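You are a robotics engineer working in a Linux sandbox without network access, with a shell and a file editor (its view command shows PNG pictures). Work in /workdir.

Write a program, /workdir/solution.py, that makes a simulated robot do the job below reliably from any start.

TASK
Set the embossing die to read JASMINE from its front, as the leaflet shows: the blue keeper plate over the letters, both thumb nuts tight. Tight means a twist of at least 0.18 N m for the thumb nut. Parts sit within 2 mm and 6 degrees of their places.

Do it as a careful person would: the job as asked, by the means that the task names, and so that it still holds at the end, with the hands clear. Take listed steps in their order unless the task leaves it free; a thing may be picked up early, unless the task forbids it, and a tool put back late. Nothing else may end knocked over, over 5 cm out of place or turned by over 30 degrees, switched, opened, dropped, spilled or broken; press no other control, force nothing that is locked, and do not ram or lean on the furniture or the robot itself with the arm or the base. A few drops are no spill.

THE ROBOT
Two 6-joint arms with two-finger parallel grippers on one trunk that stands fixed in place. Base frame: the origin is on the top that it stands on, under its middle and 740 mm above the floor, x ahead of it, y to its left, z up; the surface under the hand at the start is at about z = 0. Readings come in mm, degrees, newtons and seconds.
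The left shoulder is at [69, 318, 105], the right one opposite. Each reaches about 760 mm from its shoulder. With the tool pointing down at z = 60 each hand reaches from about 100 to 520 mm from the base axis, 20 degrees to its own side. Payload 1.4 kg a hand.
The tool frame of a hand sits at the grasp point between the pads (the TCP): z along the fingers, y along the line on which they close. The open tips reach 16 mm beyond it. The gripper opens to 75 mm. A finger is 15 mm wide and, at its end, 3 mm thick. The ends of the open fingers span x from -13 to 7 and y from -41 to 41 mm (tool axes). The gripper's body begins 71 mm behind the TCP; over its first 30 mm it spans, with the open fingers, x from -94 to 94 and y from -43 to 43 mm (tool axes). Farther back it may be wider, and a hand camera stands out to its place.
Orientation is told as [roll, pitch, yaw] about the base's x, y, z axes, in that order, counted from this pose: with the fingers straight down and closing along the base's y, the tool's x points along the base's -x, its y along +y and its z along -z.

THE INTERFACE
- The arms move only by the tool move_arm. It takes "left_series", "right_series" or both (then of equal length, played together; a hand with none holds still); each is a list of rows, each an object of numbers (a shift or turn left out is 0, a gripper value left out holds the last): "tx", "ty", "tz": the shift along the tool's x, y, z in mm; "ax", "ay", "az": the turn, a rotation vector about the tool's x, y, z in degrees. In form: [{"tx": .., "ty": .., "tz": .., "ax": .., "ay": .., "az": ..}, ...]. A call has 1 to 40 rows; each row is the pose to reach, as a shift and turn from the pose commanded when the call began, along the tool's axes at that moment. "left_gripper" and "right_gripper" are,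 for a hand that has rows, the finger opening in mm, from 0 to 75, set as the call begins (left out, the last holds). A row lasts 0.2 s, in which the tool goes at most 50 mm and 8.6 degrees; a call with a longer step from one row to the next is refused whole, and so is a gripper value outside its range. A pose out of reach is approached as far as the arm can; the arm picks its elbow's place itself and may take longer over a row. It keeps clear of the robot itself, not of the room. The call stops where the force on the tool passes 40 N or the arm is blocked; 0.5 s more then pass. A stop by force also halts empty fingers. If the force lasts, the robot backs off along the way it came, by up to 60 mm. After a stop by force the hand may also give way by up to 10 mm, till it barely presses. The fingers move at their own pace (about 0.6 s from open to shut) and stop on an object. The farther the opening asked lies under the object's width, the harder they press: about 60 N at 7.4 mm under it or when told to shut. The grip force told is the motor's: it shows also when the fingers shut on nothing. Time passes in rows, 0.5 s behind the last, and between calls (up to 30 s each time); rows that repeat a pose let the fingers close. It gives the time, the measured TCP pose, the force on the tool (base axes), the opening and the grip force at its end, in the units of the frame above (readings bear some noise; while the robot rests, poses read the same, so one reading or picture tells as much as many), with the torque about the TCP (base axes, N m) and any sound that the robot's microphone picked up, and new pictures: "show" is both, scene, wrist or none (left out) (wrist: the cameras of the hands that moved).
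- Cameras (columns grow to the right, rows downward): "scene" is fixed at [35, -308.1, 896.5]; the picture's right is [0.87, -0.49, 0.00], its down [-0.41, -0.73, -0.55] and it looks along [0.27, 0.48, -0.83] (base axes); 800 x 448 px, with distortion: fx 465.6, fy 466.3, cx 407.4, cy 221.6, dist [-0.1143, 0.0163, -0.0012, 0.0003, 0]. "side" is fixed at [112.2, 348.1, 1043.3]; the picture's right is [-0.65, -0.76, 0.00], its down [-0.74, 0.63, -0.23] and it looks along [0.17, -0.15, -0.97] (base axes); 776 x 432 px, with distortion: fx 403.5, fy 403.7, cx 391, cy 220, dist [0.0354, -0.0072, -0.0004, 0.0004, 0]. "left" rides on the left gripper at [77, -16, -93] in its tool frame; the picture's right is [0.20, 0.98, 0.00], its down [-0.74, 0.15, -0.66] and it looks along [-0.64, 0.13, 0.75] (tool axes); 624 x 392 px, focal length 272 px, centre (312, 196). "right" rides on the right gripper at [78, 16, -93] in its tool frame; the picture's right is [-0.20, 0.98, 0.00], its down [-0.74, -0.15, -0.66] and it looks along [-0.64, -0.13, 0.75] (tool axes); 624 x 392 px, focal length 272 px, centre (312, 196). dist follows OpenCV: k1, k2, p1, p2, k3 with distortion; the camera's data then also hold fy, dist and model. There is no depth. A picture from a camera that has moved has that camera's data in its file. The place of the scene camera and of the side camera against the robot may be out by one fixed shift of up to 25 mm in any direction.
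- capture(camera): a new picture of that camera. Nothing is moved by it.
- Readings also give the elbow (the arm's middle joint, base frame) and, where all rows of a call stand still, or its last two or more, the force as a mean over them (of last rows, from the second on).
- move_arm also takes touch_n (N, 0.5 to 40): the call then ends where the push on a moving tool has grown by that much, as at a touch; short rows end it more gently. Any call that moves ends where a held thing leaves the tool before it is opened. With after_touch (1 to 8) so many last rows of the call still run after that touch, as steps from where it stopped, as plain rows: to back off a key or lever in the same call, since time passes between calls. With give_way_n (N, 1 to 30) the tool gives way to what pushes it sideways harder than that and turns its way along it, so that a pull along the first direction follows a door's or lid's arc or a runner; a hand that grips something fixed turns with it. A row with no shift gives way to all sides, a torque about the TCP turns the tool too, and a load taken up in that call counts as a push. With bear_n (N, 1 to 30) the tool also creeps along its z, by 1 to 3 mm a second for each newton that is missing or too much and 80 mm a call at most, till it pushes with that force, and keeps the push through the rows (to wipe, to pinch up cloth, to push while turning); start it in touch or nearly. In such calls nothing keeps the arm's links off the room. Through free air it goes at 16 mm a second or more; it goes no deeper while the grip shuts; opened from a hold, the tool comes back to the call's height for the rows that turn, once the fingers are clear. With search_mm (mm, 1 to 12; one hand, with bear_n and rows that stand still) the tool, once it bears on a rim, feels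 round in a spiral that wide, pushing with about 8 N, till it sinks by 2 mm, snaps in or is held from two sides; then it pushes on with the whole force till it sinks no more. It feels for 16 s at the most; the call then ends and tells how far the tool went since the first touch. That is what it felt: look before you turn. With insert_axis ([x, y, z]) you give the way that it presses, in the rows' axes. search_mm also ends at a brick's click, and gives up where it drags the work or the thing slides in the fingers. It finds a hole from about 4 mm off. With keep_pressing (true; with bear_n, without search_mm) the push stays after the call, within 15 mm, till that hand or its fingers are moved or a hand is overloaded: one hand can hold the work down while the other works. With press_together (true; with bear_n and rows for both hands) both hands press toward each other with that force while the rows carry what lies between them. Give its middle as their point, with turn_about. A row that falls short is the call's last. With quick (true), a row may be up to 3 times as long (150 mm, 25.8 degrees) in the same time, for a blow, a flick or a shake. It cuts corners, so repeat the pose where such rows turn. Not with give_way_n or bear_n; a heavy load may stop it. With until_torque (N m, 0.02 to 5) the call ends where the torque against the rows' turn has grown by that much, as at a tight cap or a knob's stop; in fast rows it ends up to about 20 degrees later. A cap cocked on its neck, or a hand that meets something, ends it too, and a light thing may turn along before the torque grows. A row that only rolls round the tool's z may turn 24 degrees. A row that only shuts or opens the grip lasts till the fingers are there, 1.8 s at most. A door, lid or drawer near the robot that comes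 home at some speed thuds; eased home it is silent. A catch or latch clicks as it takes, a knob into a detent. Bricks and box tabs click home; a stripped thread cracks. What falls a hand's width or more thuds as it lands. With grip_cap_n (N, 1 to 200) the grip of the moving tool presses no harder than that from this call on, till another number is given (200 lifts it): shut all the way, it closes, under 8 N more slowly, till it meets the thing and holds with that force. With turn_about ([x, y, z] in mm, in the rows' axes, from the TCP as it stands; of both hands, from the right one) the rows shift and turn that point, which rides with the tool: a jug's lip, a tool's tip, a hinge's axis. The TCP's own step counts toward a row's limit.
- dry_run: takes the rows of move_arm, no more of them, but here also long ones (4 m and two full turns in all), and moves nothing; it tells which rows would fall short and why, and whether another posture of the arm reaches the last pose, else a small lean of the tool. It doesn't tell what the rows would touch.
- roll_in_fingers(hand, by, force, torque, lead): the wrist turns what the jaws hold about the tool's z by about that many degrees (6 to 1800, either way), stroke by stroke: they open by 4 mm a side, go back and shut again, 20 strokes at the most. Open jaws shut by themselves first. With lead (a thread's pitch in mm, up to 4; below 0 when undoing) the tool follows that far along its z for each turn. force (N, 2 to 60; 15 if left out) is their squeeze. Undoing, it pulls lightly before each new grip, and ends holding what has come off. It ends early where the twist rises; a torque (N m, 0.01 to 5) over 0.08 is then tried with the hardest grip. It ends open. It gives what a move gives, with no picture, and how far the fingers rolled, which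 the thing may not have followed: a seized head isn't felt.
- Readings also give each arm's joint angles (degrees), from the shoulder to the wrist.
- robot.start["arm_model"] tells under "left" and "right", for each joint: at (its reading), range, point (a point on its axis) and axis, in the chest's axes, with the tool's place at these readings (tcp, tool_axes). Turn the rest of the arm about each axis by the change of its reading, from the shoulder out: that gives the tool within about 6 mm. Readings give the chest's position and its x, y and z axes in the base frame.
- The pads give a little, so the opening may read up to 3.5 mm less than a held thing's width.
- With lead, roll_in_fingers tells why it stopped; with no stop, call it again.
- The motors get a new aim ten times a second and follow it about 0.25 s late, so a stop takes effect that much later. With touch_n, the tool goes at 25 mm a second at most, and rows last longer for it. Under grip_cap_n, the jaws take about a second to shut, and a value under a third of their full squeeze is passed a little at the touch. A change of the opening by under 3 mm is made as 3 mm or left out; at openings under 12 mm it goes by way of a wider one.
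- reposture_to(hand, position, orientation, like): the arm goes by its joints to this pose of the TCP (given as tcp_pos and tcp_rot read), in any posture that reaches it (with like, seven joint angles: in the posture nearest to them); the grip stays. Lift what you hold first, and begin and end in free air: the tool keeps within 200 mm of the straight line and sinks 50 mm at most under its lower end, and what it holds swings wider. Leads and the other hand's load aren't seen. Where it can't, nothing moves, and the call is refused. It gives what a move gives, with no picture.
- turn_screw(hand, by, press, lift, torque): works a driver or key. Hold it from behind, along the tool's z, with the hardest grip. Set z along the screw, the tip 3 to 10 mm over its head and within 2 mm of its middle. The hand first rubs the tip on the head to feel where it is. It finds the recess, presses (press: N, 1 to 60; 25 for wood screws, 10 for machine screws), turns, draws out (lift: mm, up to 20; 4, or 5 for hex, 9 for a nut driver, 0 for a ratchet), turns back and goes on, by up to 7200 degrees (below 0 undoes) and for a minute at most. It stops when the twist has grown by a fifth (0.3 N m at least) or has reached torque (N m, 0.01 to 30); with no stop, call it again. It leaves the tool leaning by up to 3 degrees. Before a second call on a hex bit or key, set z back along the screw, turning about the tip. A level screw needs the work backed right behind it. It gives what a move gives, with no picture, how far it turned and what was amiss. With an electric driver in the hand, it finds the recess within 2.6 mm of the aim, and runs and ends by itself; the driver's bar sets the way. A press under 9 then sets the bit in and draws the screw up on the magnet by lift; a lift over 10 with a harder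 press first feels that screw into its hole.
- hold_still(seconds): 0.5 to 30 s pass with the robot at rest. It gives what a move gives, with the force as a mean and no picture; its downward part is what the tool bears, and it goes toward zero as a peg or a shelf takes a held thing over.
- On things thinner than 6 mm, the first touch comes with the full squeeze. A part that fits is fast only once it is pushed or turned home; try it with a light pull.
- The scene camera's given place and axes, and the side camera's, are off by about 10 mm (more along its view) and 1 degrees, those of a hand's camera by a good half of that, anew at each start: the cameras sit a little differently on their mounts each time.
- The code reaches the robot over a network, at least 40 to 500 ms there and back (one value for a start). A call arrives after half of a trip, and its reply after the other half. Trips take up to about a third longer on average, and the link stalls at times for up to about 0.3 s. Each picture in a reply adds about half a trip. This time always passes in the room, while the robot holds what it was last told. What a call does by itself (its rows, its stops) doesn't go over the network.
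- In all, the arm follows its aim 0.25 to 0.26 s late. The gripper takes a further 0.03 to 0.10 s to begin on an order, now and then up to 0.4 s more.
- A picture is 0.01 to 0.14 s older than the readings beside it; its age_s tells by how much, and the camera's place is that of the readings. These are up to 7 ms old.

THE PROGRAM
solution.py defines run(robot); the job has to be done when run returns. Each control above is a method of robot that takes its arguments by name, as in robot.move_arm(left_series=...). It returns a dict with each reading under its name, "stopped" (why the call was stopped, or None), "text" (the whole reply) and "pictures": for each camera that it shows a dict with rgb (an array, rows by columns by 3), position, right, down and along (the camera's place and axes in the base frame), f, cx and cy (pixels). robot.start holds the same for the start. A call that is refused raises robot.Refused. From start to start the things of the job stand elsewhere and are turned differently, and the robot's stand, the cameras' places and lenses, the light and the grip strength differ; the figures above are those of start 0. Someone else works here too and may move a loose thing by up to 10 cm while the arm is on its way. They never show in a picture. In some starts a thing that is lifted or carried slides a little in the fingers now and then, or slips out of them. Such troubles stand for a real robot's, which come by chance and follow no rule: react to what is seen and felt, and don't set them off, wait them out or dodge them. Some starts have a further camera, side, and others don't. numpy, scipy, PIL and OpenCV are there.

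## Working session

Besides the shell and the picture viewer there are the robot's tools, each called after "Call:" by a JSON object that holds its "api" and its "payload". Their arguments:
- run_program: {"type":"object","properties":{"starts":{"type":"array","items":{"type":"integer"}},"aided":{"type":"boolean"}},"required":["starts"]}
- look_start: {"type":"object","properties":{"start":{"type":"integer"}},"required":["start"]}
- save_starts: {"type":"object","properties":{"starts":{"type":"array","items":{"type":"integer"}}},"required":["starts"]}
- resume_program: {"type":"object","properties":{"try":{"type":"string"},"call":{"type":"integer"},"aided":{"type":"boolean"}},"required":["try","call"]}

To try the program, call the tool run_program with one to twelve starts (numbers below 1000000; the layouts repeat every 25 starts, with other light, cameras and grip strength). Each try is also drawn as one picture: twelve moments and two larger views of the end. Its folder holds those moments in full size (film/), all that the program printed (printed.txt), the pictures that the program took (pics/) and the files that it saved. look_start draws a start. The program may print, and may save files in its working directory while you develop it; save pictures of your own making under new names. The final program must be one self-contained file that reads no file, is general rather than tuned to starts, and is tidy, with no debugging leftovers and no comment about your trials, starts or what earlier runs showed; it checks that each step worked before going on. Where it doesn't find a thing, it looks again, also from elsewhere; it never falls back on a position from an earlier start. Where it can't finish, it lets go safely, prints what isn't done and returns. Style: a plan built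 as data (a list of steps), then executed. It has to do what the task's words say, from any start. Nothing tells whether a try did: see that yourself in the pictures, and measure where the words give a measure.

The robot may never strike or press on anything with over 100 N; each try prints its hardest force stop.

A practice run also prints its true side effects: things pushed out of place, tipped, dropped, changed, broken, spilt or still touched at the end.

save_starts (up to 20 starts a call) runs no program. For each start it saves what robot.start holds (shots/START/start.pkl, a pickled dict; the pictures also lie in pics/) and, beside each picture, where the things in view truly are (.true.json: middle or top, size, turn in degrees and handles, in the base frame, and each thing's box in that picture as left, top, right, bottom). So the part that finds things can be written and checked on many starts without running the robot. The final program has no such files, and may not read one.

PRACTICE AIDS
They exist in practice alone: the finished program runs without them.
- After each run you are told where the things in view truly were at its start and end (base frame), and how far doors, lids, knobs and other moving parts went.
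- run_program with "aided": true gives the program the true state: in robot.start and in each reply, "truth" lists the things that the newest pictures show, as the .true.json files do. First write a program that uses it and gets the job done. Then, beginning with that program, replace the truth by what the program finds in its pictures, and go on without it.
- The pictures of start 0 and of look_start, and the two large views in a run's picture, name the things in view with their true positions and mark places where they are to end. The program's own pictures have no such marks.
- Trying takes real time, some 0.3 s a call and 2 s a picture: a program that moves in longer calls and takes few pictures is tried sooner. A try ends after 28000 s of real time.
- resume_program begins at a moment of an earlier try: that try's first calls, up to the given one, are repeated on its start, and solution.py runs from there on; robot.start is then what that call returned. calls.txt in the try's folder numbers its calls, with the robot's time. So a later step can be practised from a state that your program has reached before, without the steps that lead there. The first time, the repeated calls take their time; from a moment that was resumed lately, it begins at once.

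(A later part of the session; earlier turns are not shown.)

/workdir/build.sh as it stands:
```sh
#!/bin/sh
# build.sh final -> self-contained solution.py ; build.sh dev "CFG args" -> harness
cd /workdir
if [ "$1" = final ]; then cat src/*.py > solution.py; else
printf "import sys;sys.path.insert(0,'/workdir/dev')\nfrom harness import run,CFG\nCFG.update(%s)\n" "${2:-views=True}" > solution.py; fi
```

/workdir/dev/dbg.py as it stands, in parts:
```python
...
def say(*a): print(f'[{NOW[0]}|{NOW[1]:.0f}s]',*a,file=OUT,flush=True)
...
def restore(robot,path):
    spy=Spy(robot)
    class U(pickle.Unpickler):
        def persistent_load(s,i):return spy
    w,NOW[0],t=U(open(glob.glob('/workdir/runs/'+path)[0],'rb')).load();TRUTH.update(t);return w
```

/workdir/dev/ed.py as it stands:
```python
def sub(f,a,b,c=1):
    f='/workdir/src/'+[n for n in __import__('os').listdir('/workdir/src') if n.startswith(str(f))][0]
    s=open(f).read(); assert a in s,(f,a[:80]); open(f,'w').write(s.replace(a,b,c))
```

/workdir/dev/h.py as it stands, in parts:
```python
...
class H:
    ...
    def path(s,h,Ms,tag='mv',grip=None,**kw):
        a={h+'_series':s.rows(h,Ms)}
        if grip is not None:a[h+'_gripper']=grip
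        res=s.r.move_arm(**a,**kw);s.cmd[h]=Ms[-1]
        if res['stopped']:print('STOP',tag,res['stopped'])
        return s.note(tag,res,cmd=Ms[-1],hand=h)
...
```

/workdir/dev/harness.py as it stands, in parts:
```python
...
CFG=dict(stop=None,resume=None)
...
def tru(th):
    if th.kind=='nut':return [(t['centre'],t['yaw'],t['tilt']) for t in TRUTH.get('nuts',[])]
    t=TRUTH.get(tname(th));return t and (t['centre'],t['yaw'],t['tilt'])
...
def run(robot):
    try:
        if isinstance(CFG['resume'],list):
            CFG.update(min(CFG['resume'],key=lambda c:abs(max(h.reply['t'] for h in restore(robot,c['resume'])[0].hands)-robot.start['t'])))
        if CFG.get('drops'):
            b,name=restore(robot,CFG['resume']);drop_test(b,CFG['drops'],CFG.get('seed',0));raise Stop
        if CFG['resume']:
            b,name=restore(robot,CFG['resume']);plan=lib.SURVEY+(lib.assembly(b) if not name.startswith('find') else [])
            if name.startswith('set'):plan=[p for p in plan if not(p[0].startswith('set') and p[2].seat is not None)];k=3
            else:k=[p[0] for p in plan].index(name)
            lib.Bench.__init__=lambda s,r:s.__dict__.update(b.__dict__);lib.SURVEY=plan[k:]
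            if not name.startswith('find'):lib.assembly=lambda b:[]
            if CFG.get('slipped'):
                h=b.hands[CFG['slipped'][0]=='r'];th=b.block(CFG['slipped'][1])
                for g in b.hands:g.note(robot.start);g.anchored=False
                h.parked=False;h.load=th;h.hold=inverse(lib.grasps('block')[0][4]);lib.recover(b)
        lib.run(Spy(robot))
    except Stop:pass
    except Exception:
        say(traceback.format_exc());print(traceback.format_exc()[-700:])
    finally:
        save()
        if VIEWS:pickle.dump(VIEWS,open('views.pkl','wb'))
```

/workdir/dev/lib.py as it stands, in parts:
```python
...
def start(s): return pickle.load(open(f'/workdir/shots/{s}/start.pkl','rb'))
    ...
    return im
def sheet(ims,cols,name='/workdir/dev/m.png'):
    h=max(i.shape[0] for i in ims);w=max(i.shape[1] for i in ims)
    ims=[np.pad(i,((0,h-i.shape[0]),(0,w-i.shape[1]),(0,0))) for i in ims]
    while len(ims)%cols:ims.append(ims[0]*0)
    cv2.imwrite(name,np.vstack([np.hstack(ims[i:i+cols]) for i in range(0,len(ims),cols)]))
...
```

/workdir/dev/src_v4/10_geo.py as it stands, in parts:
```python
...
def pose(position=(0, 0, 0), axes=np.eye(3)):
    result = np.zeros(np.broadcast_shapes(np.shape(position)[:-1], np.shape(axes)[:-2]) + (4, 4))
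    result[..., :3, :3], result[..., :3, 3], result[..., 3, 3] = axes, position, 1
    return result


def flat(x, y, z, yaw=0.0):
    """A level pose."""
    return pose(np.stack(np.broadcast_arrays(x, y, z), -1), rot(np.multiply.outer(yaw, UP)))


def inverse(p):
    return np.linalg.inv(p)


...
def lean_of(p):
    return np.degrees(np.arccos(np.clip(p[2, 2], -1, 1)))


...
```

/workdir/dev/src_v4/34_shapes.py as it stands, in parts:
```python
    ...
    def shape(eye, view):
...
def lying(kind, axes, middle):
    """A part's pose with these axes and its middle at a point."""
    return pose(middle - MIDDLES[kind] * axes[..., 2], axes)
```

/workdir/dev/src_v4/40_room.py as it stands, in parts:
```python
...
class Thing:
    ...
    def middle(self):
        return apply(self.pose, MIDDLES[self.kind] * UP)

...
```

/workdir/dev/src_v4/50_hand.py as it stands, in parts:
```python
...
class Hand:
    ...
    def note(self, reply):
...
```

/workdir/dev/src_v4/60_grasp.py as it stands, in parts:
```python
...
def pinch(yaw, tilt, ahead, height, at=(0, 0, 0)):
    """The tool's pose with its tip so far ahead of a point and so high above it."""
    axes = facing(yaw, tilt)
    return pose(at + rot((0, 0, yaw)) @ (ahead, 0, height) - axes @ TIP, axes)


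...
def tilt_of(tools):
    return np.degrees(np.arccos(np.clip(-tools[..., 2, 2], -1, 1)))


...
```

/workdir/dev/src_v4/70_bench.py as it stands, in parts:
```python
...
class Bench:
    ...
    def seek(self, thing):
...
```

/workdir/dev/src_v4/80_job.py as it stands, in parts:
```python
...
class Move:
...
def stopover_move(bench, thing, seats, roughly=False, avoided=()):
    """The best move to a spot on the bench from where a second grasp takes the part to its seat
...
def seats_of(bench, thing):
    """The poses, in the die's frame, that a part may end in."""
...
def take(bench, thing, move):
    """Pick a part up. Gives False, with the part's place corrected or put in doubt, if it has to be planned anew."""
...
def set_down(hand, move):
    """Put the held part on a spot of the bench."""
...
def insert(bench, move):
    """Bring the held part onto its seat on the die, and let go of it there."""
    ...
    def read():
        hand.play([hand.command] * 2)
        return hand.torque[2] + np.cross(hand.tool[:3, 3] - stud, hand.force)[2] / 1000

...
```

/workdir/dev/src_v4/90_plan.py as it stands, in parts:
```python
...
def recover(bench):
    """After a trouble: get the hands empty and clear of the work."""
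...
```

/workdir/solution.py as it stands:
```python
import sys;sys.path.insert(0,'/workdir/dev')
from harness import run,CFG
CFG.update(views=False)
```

Call:
{"api": "run_program", "payload": {"starts": [169,126], "aided": true}}

```text
start 169: the program ran to its end; ended at 1402 s after 549 calls; force stops 0; side effects: none; picture: runs/066_start169/film.png
truly, at the start (base frame, mm): letter j block middle [495.0, 373.0, 19.0], turned -154.0 degrees; letter a block middle [539.0, 394.0, 19.0], turned -154.0 degrees; letter s block middle [520.0, 322.0, 19.0], turned -154.0 degrees; letter m block middle [649.0, 385.0, 19.0], turned -154.0 degrees; letter i block middle [563.0, 343.0, 19.0], turned -154.0 degrees; letter n block middle [668.0, 456.0, 19.0], turned -154.0 degrees; letter e block middle [625.0, 435.0, 19.0], turned -154.0 degrees; keeper plate middle [202.0, -40.0, 18.0], turned -130.0 degrees; thumb nut middle [131.0, 168.0, 9.0], turned -160.0 degrees; thumb nut middle [101.0, 30.0, 9.0], turned -112.0 degrees; leaflet middle [503.0, -41.0, 133.0], turned -139.0 degrees; plate rest middle [202.0, -40.0, 7.0], turned -130.0 degrees
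truly, at the end (base frame, mm): letter j block middle [354.0, 269.0, 29.0], turned -136.0 degrees; letter a block middle [340.0, 255.0, 29.0], turned -136.0 degrees; letter s block middle [326.0, 241.0, 29.0], turned -135.0 degrees; letter m block middle [311.0, 227.0, 29.0], turned -136.0 degrees; letter i block middle [297.0, 212.0, 29.0], turned -136.0 degrees; letter n block middle [283.0, 198.0, 29.0], turned -136.0 degrees; letter e block middle [269.0, 184.0, 29.0], turned -136.0 degrees; keeper plate middle [312.0, 227.0, 28.0], turned -135.0 degrees; thumb nut middle [236.0, 151.0, 41.0], turned -166.0 degrees; thumb nut middle [386.0, 301.0, 41.0], turned 30.0 degrees; letter o block middle [582.0, 414.0, 19.0], turned -154.0 degrees; letter tray middle [594.0, 389.0, 7.0], turned -154.0 degrees; letter l block middle [606.0, 364.0, 19.0], turned -154.0 degrees
the nut bears a twist of 0.40 N m
trouble with 'fasten nut 2': the left arm was stopped: stopped in row 9 (left hand): the held thing left the tool; the commanded pose is now the measured one
the nut bears a twist of 0.39 N m

start 126: the program ran to its end; ended at 1934 s after 677 calls; force stops 0; side effects: none; picture: runs/066_start126/film.png
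truly, at the start (base frame, mm): letter j block middle [282.0, 100.0, 19.0], turned 0.0 degrees; letter a block middle [234.0, 100.0, 19.0], turned 0.0 degrees; letter s block middle [281.0, 156.0, 19.0], turned 0.0 degrees; letter m block middle [137.0, 155.0, 19.0], turned 0.0 degrees; letter i block middle [233.0, 156.0, 19.0], turned 0.0 degrees; letter n block middle [90.0, 99.0, 19.0], turned 0.0 degrees; letter e block middle [138.0, 99.0, 19.0], turned 0.0 degrees; keeper plate middle [712.0, 175.0, 18.0], turned -7.0 degrees; thumb nut middle [643.0, 58.0, 9.0], turned 109.0 degrees; thumb nut middle [765.0, -102.0, 9.0], turned 8.0 degrees; leaflet middle [470.0, 371.0, 133.0], turned 2.0 degrees; letter l block middle [185.0, 155.0, 19.0], turned 0.0 degrees; letter tray middle [186.0, 127.0, 7.0], turned 0.0 degrees; letter o block middle [186.0, 99.0, 19.0], turned 0.0 degrees; letter t block middle [89.0, 155.0, 19.0], turned 0.0 degrees; plate rest middle [712.0, 175.0, 7.0], turned -7.0 degrees
truly, at the end (base frame, mm): letter j block middle [410.0, 10.0, 29.0], turned -1.0 degrees; letter a block middle [430.0, 10.0, 29.0], turned 0.0 degrees; letter s block middle [450.0, 10.0, 29.0], turned 0.0 degrees; letter m block middle [470.0, 10.0, 29.0], turned 0.0 degrees; letter i block middle [490.0, 10.0, 29.0], turned 0.0 degrees; letter n block middle [510.0, 10.0, 29.0], turned 0.0 degrees; letter e block middle [530.0, 10.0, 29.0], turned 0.0 degrees; keeper plate middle [469.0, 10.0, 28.0], turned 0.0 degrees; thumb nut middle [576.0, 10.0, 41.0], turned 82.0 degrees; thumb nut middle [364.0, 10.0, 41.0], turned 56.0 degrees; letter t block middle [89.0, 155.0, 19.0], turned 0.0 degrees; letter l block middle [185.0, 155.0, 19.0], turned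 0.0 degrees
trouble with 'set the letter J': the right arm was stopped: stopped in row 11 (right hand): the held thing left the tool; the commanded pose is now the measured one
the nut bears a twist of 0.44 N m
the nut bears a twist of 0.37 N m
```

```bash
cd /workdir
rm -rf dev/src_v4; cp -r src dev/src_v4; ls runs/066_start169 runs/066_start126 | grep ck_ | tr '\n' ' '; for r in 169 126; do echo; grep -n "fallen?\|set down\|STOPPED\|trouble" runs/066_start$r/out.txt | cut -c1-200 | tail -12; done
```

```text
ck_checkword_287.pkl ck_clearhands_675.pkl ck_fasten1_318.pkl ck_fasten2_500.pkl ck_fetchparts_69.pkl ck_findfront_0.pkl ck_findnuts_43.pkl ck_layplate_293.pkl ck_setA_149.pkl ck_setE_268.pkl ck_setI_215.pkl ck_setJ_116.pkl ck_setM_193.pkl ck_setN_247.pkl ck_setS_169.pkl ck_checkword_214.pkl ck_clearhands_548.pkl ck_fasten1_238.pkl ck_fasten2_411.pkl ck_fetchparts_56.pkl ck_findfront_0.pkl ck_findnuts_43.pkl ck_layplate_216.pkl ck_setA_181.pkl ck_setE_56.pkl ck_setI_112.pkl ck_setJ_198.pkl ck_setM_129.pkl ck_setN_82.pkl ck_setS_163.pkl 
53:[95|276s] set down letter N lean 0 [450. 500.   0.]
88:[146|411s] set down letter M lean 0 [420. 470.   0.]
212:[366|981s] STOPPED move_arm stopped in row 10 (left hand): the torque grew by the amount asked; the commanded pose is now the measured one
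227:[418|1055s] STOPPED move_arm stopped in row 9 (left hand): the held thing left the tool; the commanded pose is now the measured one
228:[418|1055s] trouble with 'fasten nut 2': the left arm was stopped: stopped in row 9 (left hand): the held thing left the tool; the commanded pose is now the measured one
230:[424|1065s] fallen? nut 150 [(3, [133.0, 167.0, 11.0], 0.89, 65)] [([128.0, 166.0, 9.0], -165.0, 0), ([386.0, 301.0, 41.0], 30.0, 0)]

37:[91|270s] set down nut lean 0 [ 480. -160.    0.]
44:[113|339s] set down plate lean 0 [ 480.  -280.    12.5]
52:[124|378s] STOPPED move_arm stopped in row 11 (right hand): the held thing left the tool; the commanded pose is now the measured one
53:[124|378s] trouble with 'set the letter J': the right arm was stopped: stopped in row 11 (right hand): the held thing left the tool; the commanded pose is now the measured one
55:[130|388s] fallen? letter J 150 [(2, [283.0, 103.0, 19.0], 0.81, 77)] ([283.0, 101.0, 19.0], -2.0, 0)
237:[455|1298s] STOPPED move_arm stopped in row 20 (left hand): the torque grew by the amount asked; the commanded pose is now the measured one
316:[630|1866s] STOPPED move_arm stopped in row 13 (left hand): the torque grew by the amount asked; the commanded pose is now the measured one
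```

```bash
cd /workdir && ./build.sh dev "views=False,resume='066_start126/ck_setJ_116.pkl',drops=['nut0','A','nut1','S','nut0'],seed=3,far=120"
```

```text
(no output)
```

Call:
{"api": "resume_program", "payload": {"try": "066_start126", "call": 116, "aided": true}}

```text
start 126: the program ran to its end; ended at 700 s after 129 calls; force stops 0; side effects: none; picture: runs/067_start126/film.png
truly, at the start (base frame, mm): letter j block middle [282.0, 100.0, 19.0], turned 0.0 degrees; letter a block middle [234.0, 100.0, 19.0], turned 0.0 degrees; letter s block middle [281.0, 156.0, 19.0], turned 0.0 degrees; letter m block middle [137.0, 155.0, 19.0], turned 0.0 degrees; letter i block middle [233.0, 156.0, 19.0], turned 0.0 degrees; letter n block middle [90.0, 99.0, 19.0], turned 0.0 degrees; letter e block middle [138.0, 99.0, 19.0], turned 0.0 degrees; keeper plate middle [712.0, 175.0, 18.0], turned -7.0 degrees; thumb nut middle [643.0, 58.0, 9.0], turned 109.0 degrees; thumb nut middle [765.0, -102.0, 9.0], turned 8.0 degrees; leaflet middle [470.0, 371.0, 133.0], turned 2.0 degrees; letter l block middle [185.0, 155.0, 19.0], turned 0.0 degrees; letter tray middle [186.0, 127.0, 7.0], turned 0.0 degrees; letter o block middle [186.0, 99.0, 19.0], turned 0.0 degrees; letter t block middle [89.0, 155.0, 19.0], turned 0.0 degrees; plate rest middle [712.0, 175.0, 7.0], turned -7.0 degrees
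truly, at the end (base frame, mm):
```

```bash
cd /workdir; d=$(ls -d runs/067*); grep "=====\|fallen?\|set down\|STANDS\|GAVE\|trouble\|move \|dropped\|Trace\|Error" $d/out.txt | cut -c1-210 | tail -70
```

```text
[116|0s] ===== drop nut0
[116|0s] move nut left cost 3.5 tilt 40 final
[139|428s] dropped at [625.83  60.4  110.55]
[143|437s] fallen? nut 150 [(1, [643.0, 62.0, 11.0], 0.99, 75), (180, [647.0, 62.0, 7.0], 0.61, 64)] [([645.0, 58.0, 9.0], 64.0, 0), ([477.0, -159.0, 9.0], 35.0, 0)]
[143|437s] STANDS nut [([645.0, 58.0, 9.0], 64.0, 0), ([477.0, -159.0, 9.0], 35.0, 0)]
[143|437s] ===== drop A
[143|437s] move letter A left cost 2.0 tilt 16 final
[152|456s] drop trouble the left arm was stopped: stopped in row 8 (left hand): the held thing left the tool; the commanded pose is now the measured one
[156|460s] ===== drop nut1
[156|460s] move nut right cost 2.3 tilt 0 final
[165|486s] drop trouble the right arm was stopped: stopped in row 8 (right hand): the held thing left the tool; the commanded pose is now the measured one
[169|491s] ===== drop S
[169|491s] move letter S left cost 2.3 tilt 16 final
[183|520s] dropped at [331.37 103.3  111.01]
[187|527s] fallen? letter S 150 [(91, [350.0, 150.0, 8.0], 0.88, 60), (1, [236.0, 93.0, 19.0], 0.71, 71)] ([353.0, 151.0, 8.0], -99.0, 90)
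[187|527s] move letter S left cost 7.6 tilt 65 spot [387.42 114.52   3.83] -60 rim False
[189|535s] fallen? letter S 20 [(93, [349.0, 152.0, 9.0], 0.92, 85)] ([353.0, 151.0, 8.0], -99.0, 90)
[200|560s] set down letter S lean 20 [387.42 114.52   3.83]
[203|566s] fallen? letter S 150 [(1, [382.0, 114.0, 15.0], 0.74, 73)] ([386.0, 115.0, 15.0], -61.0, 0)
[203|566s] STANDS letter S ([386.0, 115.0, 15.0], -61.0, 0)
[203|566s] ===== drop nut0
[203|566s] move nut left cost 3.3 tilt 40 final
[221|623s] dropped at [608.24  56.11 115.05]
[225|631s] fallen? nut 150 [(177, [681.0, 37.0, 5.0], 0.89, 93)] [([614.0, 49.0, 76.0], 56.0, 21), ([478.0, -159.0, 9.0], 39.0, 0)]
[225|631s] trouble the nut is out of reach
[227|640s] fallen? nut 150 [(178, [679.0, 38.0, 5.0], 0.86, 90)] [([614.0, 49.0, 76.0], 56.0, 21), ([478.0, -159.0, 9.0], 39.0, 0)]
[227|640s] trouble the nut is out of reach
[230|649s] fallen? nut 150 [(178, [679.0, 39.0, 5.0], 0.88, 91)] [([614.0, 49.0, 76.0], 56.0, 21), ([478.0, -159.0, 9.0], 39.0, 0)]
[230|649s] trouble the nut is out of reach
[233|659s] fallen? nut 150 [(178, [679.0, 39.0, 5.0], 0.86, 89), (92, [578.0, -13.0, 38.0], 0.59, 52)] [([614.0, 49.0, 76.0], 56.0, 21), ([478.0, -159.0, 9.0], 39.0, 0)]
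[233|659s] trouble the nut is out of reach
[236|670s] fallen? nut 150 [(178, [678.0, 37.0, 5.0], 0.88, 92)] [([614.0, 49.0, 76.0], 56.0, 21), ([478.0, -159.0, 9.0], 39.0, 0)]
[236|670s] trouble the nut is out of reach
[239|680s] fallen? nut 150 [(178, [678.0, 37.0, 5.0], 0.87, 90)] [([614.0, 49.0, 76.0], 56.0, 21), ([478.0, -159.0, 9.0], 39.0, 0)]
[239|680s] trouble the nut is out of reach
[242|690s] fallen? nut 150 [(178, [679.0, 38.0, 5.0], 0.88, 91)] [([614.0, 49.0, 76.0], 56.0, 21), ([478.0, -159.0, 9.0], 39.0, 0)]
[242|690s] trouble the nut is out of reach
[245|700s] fallen? nut 150 [(178, [679.0, 39.0, 5.0], 0.88, 92)] [([614.0, 49.0, 76.0], 56.0, 21), ([478.0, -159.0, 9.0], 39.0, 0)]
[245|700s] trouble the nut is out of reach
[245|700s] GAVE UP nut
```

```bash
cd /workdir && python3 - <<'E'
import sys;sys.path.insert(0,'/workdir/dev')
from ed import sub
sub('65','''            tools = np.array([pinch(yaw, tilt, 0.07 * tilt, max(-4, floor + 2.8 + 0.1 * abs(tilt) - middle[2]), middle)
                              for tilt in SWING])
            yield inverse(thing.pose) @ tools, np.abs(SWING) / 40 + 40 * (1 - square)
''','''            tools = [pinch(yaw, tilt, 0.07 * tilt, max(-4, height), middle) for tilt, height in zip(tilts, heights)]
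            yield inverse(thing.pose) @ tools, np.abs(tilts) / 40 + 3 * flatter + 40 * (1 - square)
''')
sub('65','''    axes, middle = thing.pose[:3, :3], thing.middle
''','''    axes, middle, tilts = thing.pose[:3, :3], thing.middle, np.r_[SWING, 48, 52]
    flatter = np.maximum(tilts - max(SWING), 0)
    heights = floor + 2.8 + 0.1 * np.abs(tilts) + 0.3 * flatter - middle[2]
''')
E
ls runs/067_start126 | grep ck_; cd dev; cat > t87.py <<'E'
import os;os.chdir('/tmp')
from harness import *
class R:pass
r=R();r.start=start(8);r.Refused=Exception
b,_=restore(r,'067_start126/ck_dropnut0_203.pkl');n=b.all('nut')[0];n.fallen=True;n.misses=[]
for x in (650,665,679,690,700):
    n.pose=lib.lying('nut',rot((180,0,0)),np.array([x,38,6.]))
    try:m=lib.stopover_move(b,n,seats_of(b,n));print(x,m.hand.side,round(m.cost,1),round(float(tilt_of(n.pose@m.grasp))),m.goal[:3,3].round(),round(lean_of(m.goal)))
    except Trouble as e:print(x,e)
E
python3 t87.py
```

```text
ck_dropA_143.pkl
ck_dropS_169.pkl
ck_dropnut0_116.pkl
ck_dropnut0_203.pkl
ck_dropnut1_156.pkl
650 left 21.2 45 [190. -64.  16.] 95
665 left 22.2 45 [190. -64.  16.] 95
679 left 31.3 48 [190. -64.  15.] 92
690 left 42.3 52 [190. -64.  16.] 94
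700 the nut is out of reach
```

```bash
cd /workdir && python3 - <<'E'
s=open('dev/harness.py').read()
s=s.replace("""        if CFG.get('drops'):
""","""        if CFG.get('fallen'):
            b,name=restore(robot,CFG['resume']);th=b.all('nut')[0]
            for g in b.hands:g.note(robot.start);g.anchored=False;g.parked=False;g.load=None
            th.fallen,th.margin,th.pose=True,1,flat(*CFG['fallen'],0,0)
            for k in range(8):
                try:
                    lib.recover(b)
                    if th.margin:b.seek(th)
                    if not th.fallen:say('STANDS',th,tru(th));break
                    m=lib.stopover_move(b,th,lib.seats_of(b,th))
                    if lib.take(b,th,m):lib.set_down(m.hand,m)
                except lib.Trouble as e:say('trouble',e);th.margin=1
            raise Stop
        if CFG.get('drops'):
""",1)
open('dev/harness.py','w').write(s)
E
tail -2 runs/067_start126/calls.txt; ./build.sh dev "views=False,resume='067_start126/ck_dropnut0_203.pkl',fallen=(679,38)"
```

```text
244 699.1 s move_arm
245 700.0 s move_arm
```

Call:
{"api": "resume_program", "payload": {"try": "067_start126", "call": 225, "aided": true}}

```text
start 126: the program ran to its end; ended at 860 s after 56 calls; force stops 0; side effects: none; picture: runs/068_start126/film.png
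truly, at the start (base frame, mm): letter j block middle [282.0, 100.0, 19.0], turned 0.0 degrees; letter a block middle [234.0, 100.0, 19.0], turned 0.0 degrees; letter s block middle [281.0, 156.0, 19.0], turned 0.0 degrees; letter m block middle [137.0, 155.0, 19.0], turned 0.0 degrees; letter i block middle [233.0, 156.0, 19.0], turned 0.0 degrees; letter n block middle [90.0, 99.0, 19.0], turned 0.0 degrees; letter e block middle [138.0, 99.0, 19.0], turned 0.0 degrees; keeper plate middle [712.0, 175.0, 18.0], turned -7.0 degrees; thumb nut middle [643.0, 58.0, 9.0], turned 109.0 degrees; thumb nut middle [765.0, -102.0, 9.0], turned 8.0 degrees; leaflet middle [470.0, 371.0, 133.0], turned 2.0 degrees; letter l block middle [185.0, 155.0, 19.0], turned 0.0 degrees; letter tray middle [186.0, 127.0, 7.0], turned 0.0 degrees; letter o block middle [186.0, 99.0, 19.0], turned 0.0 degrees; letter t block middle [89.0, 155.0, 19.0], turned 0.0 degrees; plate rest middle [712.0, 175.0, 7.0], turned -7.0 degrees
truly, at the end (base frame, mm): letter j block middle [282.0, 100.0, 19.0], turned 0.0 degrees; letter a block middle [232.0, 100.0, 19.0], turned 1.0 degrees; letter s block middle [345.0, 130.0, 11.0], turned -22.0 degrees; letter m block middle [137.0, 155.0, 19.0], turned 0.0 degrees; letter i block middle [233.0, 156.0, 19.0], turned 0.0 degrees; letter n block middle [90.0, 99.0, 19.0], turned 0.0 degrees; letter e block middle [138.0, 99.0, 19.0], turned 0.0 degrees; keeper plate middle [484.0, -282.0, 4.0], turned -30.0 degrees; thumb nut middle [682.0, 34.0, 9.0], turned 124.0 degrees; thumb nut middle [476.0, -158.0, 9.0], turned 36.0 degrees; plate rest middle [697.0, 176.0, 7.0], turned -5.0 degrees; leaflet middle [470.0, 371.0, 133.0], turned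 2.0 degrees; letter o block middle [186.0, 99.0, 19.0], turned 0.0 degrees; letter tray middle [186.0, 127.0, 7.0], turned 0.0 degrees; letter l block middle [185.0, 155.0, 19.0], turned 0.0 degrees
```

```bash
cd /workdir; d=$(ls -d runs/068*); grep "=====\|fallen?\|set down\|STANDS\|GAVE\|trouble\|move \|dropped\|Trace\|Error\|again\|play" $d/out.txt | cut -c1-210 | tail -40
```

```text
[208|638s] fallen? nut 150 [(178, [681.0, 37.0, 5.0], 0.86, 89)] [([681.0, 34.0, 9.0], 125.0, 180), ([476.0, -158.0, 9.0], 36.0, 0)]
[208|638s] move nut left cost 42.3 tilt 129 spot [190.36 -64.02  15.91] -60 rim False
[211|653s] fallen? nut 20 [(179, [688.0, 34.0, 7.0], 0.77, 81), (179, [688.0, 34.0, 6.0], 0.77, 81)] [([681.0, 34.0, 9.0], 125.0, 180), ([476.0, -158.0, 9.0], 36.0, 0)]
[214|664s] fallen? nut 150 [(177, [683.0, 36.0, 5.0], 0.88, 92)] [([681.0, 34.0, 9.0], 125.0, 180), ([476.0, -158.0, 9.0], 36.0, 0)]
[214|664s] move nut left cost 43.3 tilt 130 spot [190.39 -64.    14.2 ] -60 rim False
[216|676s] fallen? nut 20 [(179, [689.0, 33.0, 6.0], 0.74, 78), (179, [689.0, 33.0, 6.0], 0.74, 78)] [([681.0, 34.0, 9.0], 125.0, 180), ([476.0, -158.0, 9.0], 36.0, 0)]
[220|690s] fallen? nut 150 [(178, [682.0, 35.0, 5.0], 0.85, 89)] [([681.0, 34.0, 9.0], 125.0, 180), ([476.0, -158.0, 9.0], 36.0, 0)]
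[220|690s] move nut left cost 44.2 tilt 130 spot [190.39 -64.    14.19] -60 rim False
[222|702s] fallen? nut 20 [(178, [688.0, 33.0, 6.0], 0.76, 80), (178, [688.0, 33.0, 6.0], 0.75, 79)] [([681.0, 34.0, 9.0], 125.0, 180), ([476.0, -158.0, 9.0], 36.0, 0)]
[226|716s] fallen? nut 150 [(178, [681.0, 35.0, 5.0], 0.84, 88)] [([681.0, 34.0, 9.0], 125.0, 180), ([476.0, -158.0, 9.0], 36.0, 0)]
[226|716s] move nut left cost 45.2 tilt 129 spot [190.39 -64.    14.16] -60 rim False
[228|728s] fallen? nut 20 [(179, [688.0, 33.0, 6.0], 0.71, 75), (179, [688.0, 33.0, 6.0], 0.7, 73)] [([681.0, 34.0, 9.0], 125.0, 180), ([476.0, -158.0, 9.0], 36.0, 0)]
[232|742s] fallen? nut 150 [(178, [683.0, 36.0, 5.0], 0.86, 90)] [([681.0, 34.0, 9.0], 125.0, 180), ([476.0, -158.0, 9.0], 36.0, 0)]
[232|742s] move nut left cost 46.2 tilt 129 spot [190.39 -64.    14.15] -60 rim False
[234|753s] fallen? nut 20 [(178, [685.0, 33.0, 5.0], 0.69, 72), (178, [685.0, 33.0, 5.0], 0.69, 72)] [([681.0, 34.0, 9.0], 125.0, 180), ([476.0, -158.0, 9.0], 36.0, 0)]
[239|772s] again [-1.34 -0.09  1.42  1.3   2.46  0.  ] 0.65 50
[239|772s] trouble the left arm cannot reach that far
[242|785s] fallen? nut 150 [(178, [682.0, 35.0, 5.0], 0.87, 91)] [([682.0, 34.0, 9.0], 124.0, 180), ([476.0, -158.0, 9.0], 36.0, 0)]
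[242|785s] move nut left cost 47.2 tilt 129 spot [190.39 -64.    14.16] -60 rim False
[244|796s] fallen? nut 20 [(179, [685.0, 33.0, 5.0], 0.69, 72), (179, [685.0, 34.0, 5.0], 0.68, 71)] [([682.0, 34.0, 9.0], 124.0, 180), ([476.0, -158.0, 9.0], 36.0, 0)]
[248|812s] again [-2.95  2.73  1.69  2.55  3.34 -0.01] 0.45 35
[248|812s] trouble the left arm cannot reach that far
[251|824s] fallen? nut 150 [(178, [682.0, 36.0, 5.0], 0.9, 94)] [([682.0, 34.0, 9.0], 124.0, 180), ([476.0, -158.0, 9.0], 36.0, 0)]
[251|824s] move nut left cost 47.9 tilt 129 spot [190.39 -64.    14.17] -60 rim False
[253|835s] fallen? nut 20 [(179, [687.0, 33.0, 6.0], 0.68, 71)] [([682.0, 34.0, 9.0], 124.0, 180), ([476.0, -158.0, 9.0], 36.0, 0)]
[257|849s] fallen? nut 150 [(178, [682.0, 36.0, 5.0], 0.86, 90)] [([682.0, 34.0, 9.0], 124.0, 180), ([476.0, -158.0, 9.0], 36.0, 0)]
[257|849s] move nut left cost 49.1 tilt 130 spot [190.39 -64.    14.17] -60 rim False
[259|860s] fallen? nut 20 [(179, [689.0, 33.0, 6.0], 0.72, 76), (179, [689.0, 33.0, 6.0], 0.71, 75)] [([682.0, 34.0, 9.0], 124.0, 180), ([476.0, -158.0, 9.0], 36.0, 0)]
```

```bash
cd /workdir && ls runs/067_start126/film runs/068_start126/film | tr '\n' ' '; python3 - <<'E'
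import cv2,glob,sys
sys.path.insert(0,'/workdir/dev')
import os
if os.path.exists('/workdir/dev/m.png'):os.remove('/workdir/dev/m.png')
from lib import sheet
ims=[]
for r in ('067','068'):
    fs=sorted(glob.glob(f'/workdir/runs/{r}_start126/film/*'))
    for f in (fs[-8:] if r=='067' else fs[:12]):
        im=cv2.imread(f);h,w=im.shape[:2];im=cv2.resize(im[int(.05*h):int(.75*h),int(.25*w):int(.85*w)],(400,262));cv2.putText(im,r+f.split('/')[-1][:-4],(4,14),0,.5,(0,255,255),1);ims.append(im)
sheet(ims,4)
E
```

```text
runs/067_start126/film: 00_0s.png 01_41s.png 02_81s.png 03_109s.png 04_140s.png 05_184s.png 06_228s.png 07_287s.png 08_368s.png 09_469s.png 10_579s.png 11_700s.png  runs/068_start126/film: 00_352s.png 01_395s.png 02_417s.png 03_469s.png 04_494s.png 05_549s.png 06_579s.png 07_646s.png 08_680s.png 09_759s.png 10_802s.png 11_860s.png 
```

View /workdir/dev/m.png

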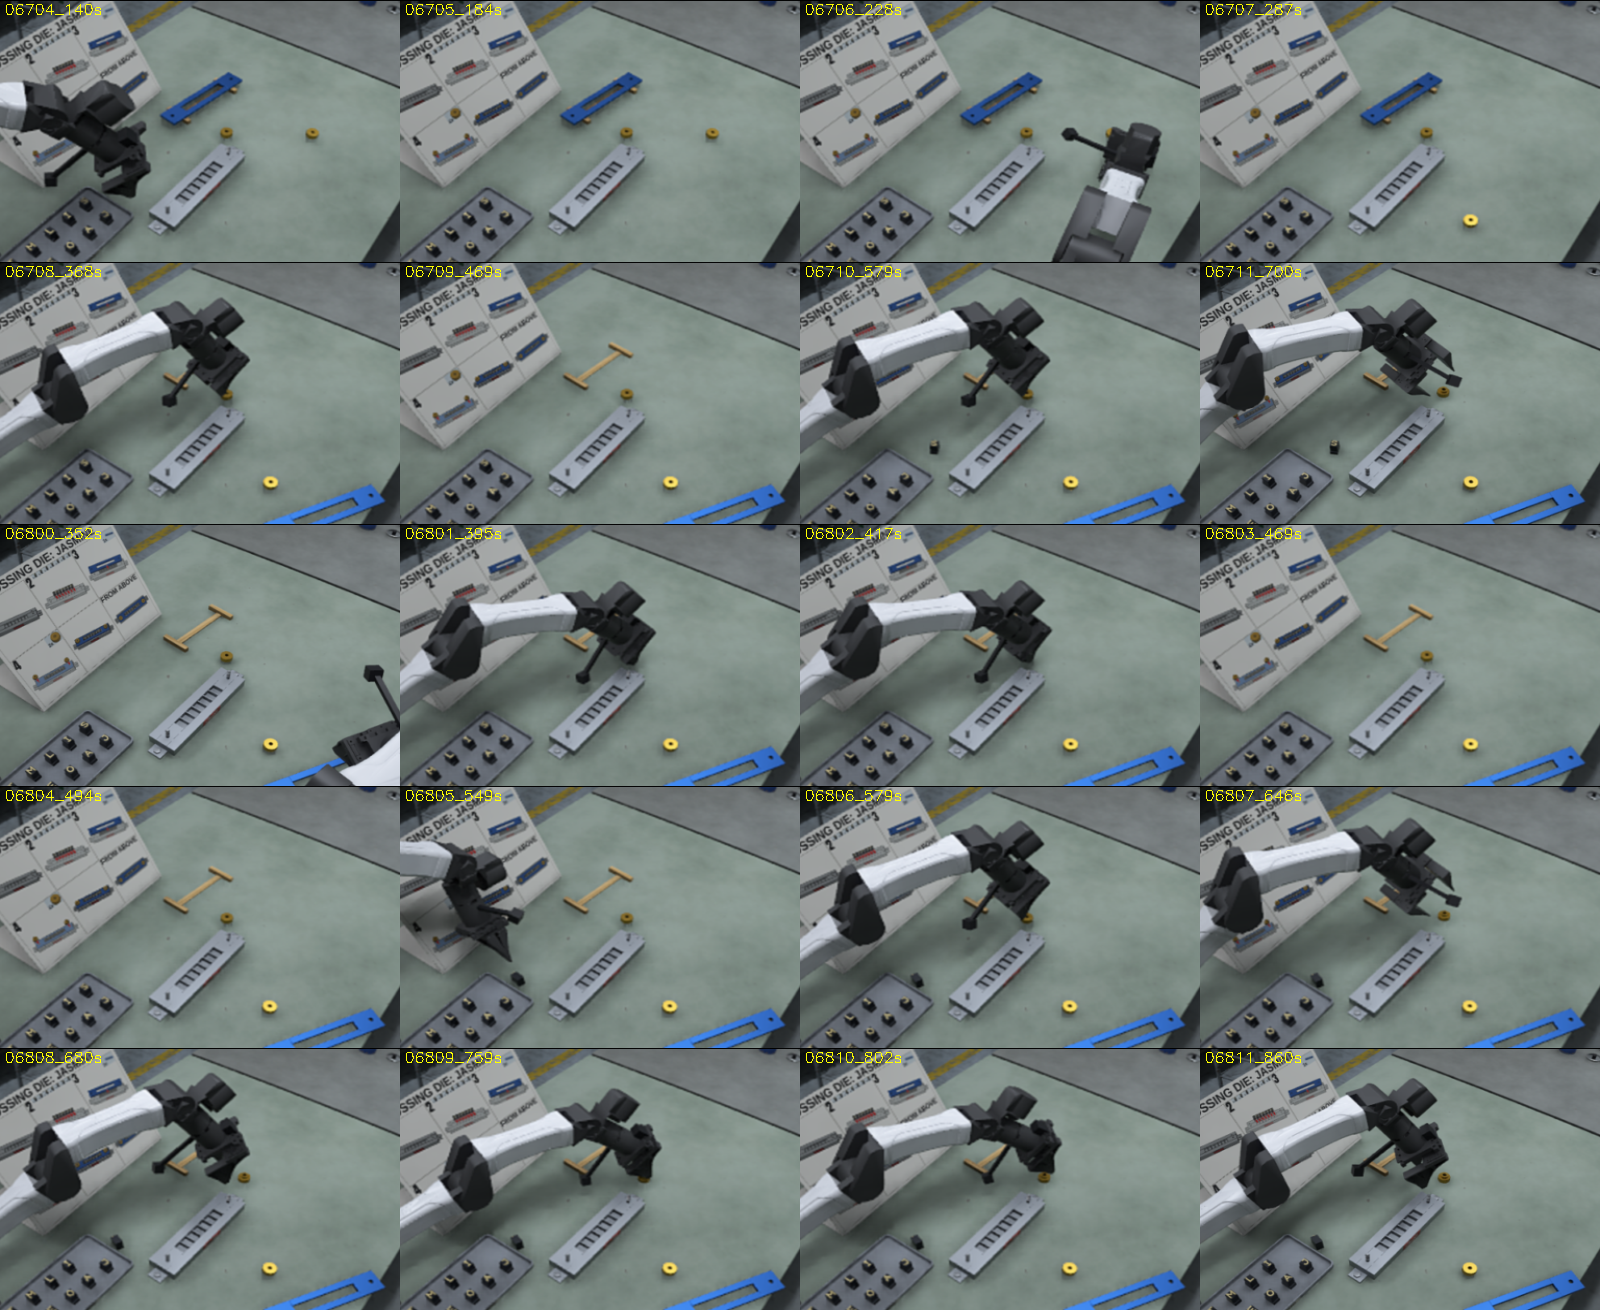

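```bash
cd /workdir && cp dev/src_v4/*.py src/ && ./build.sh final && python3 -m py_compile solution.py && python3 -m pyflakes solution.py 2>/dev/null; awk 'length>120' solution.py; grep -n "head_away\|open(" solution.py
```

```text
(no output)
```

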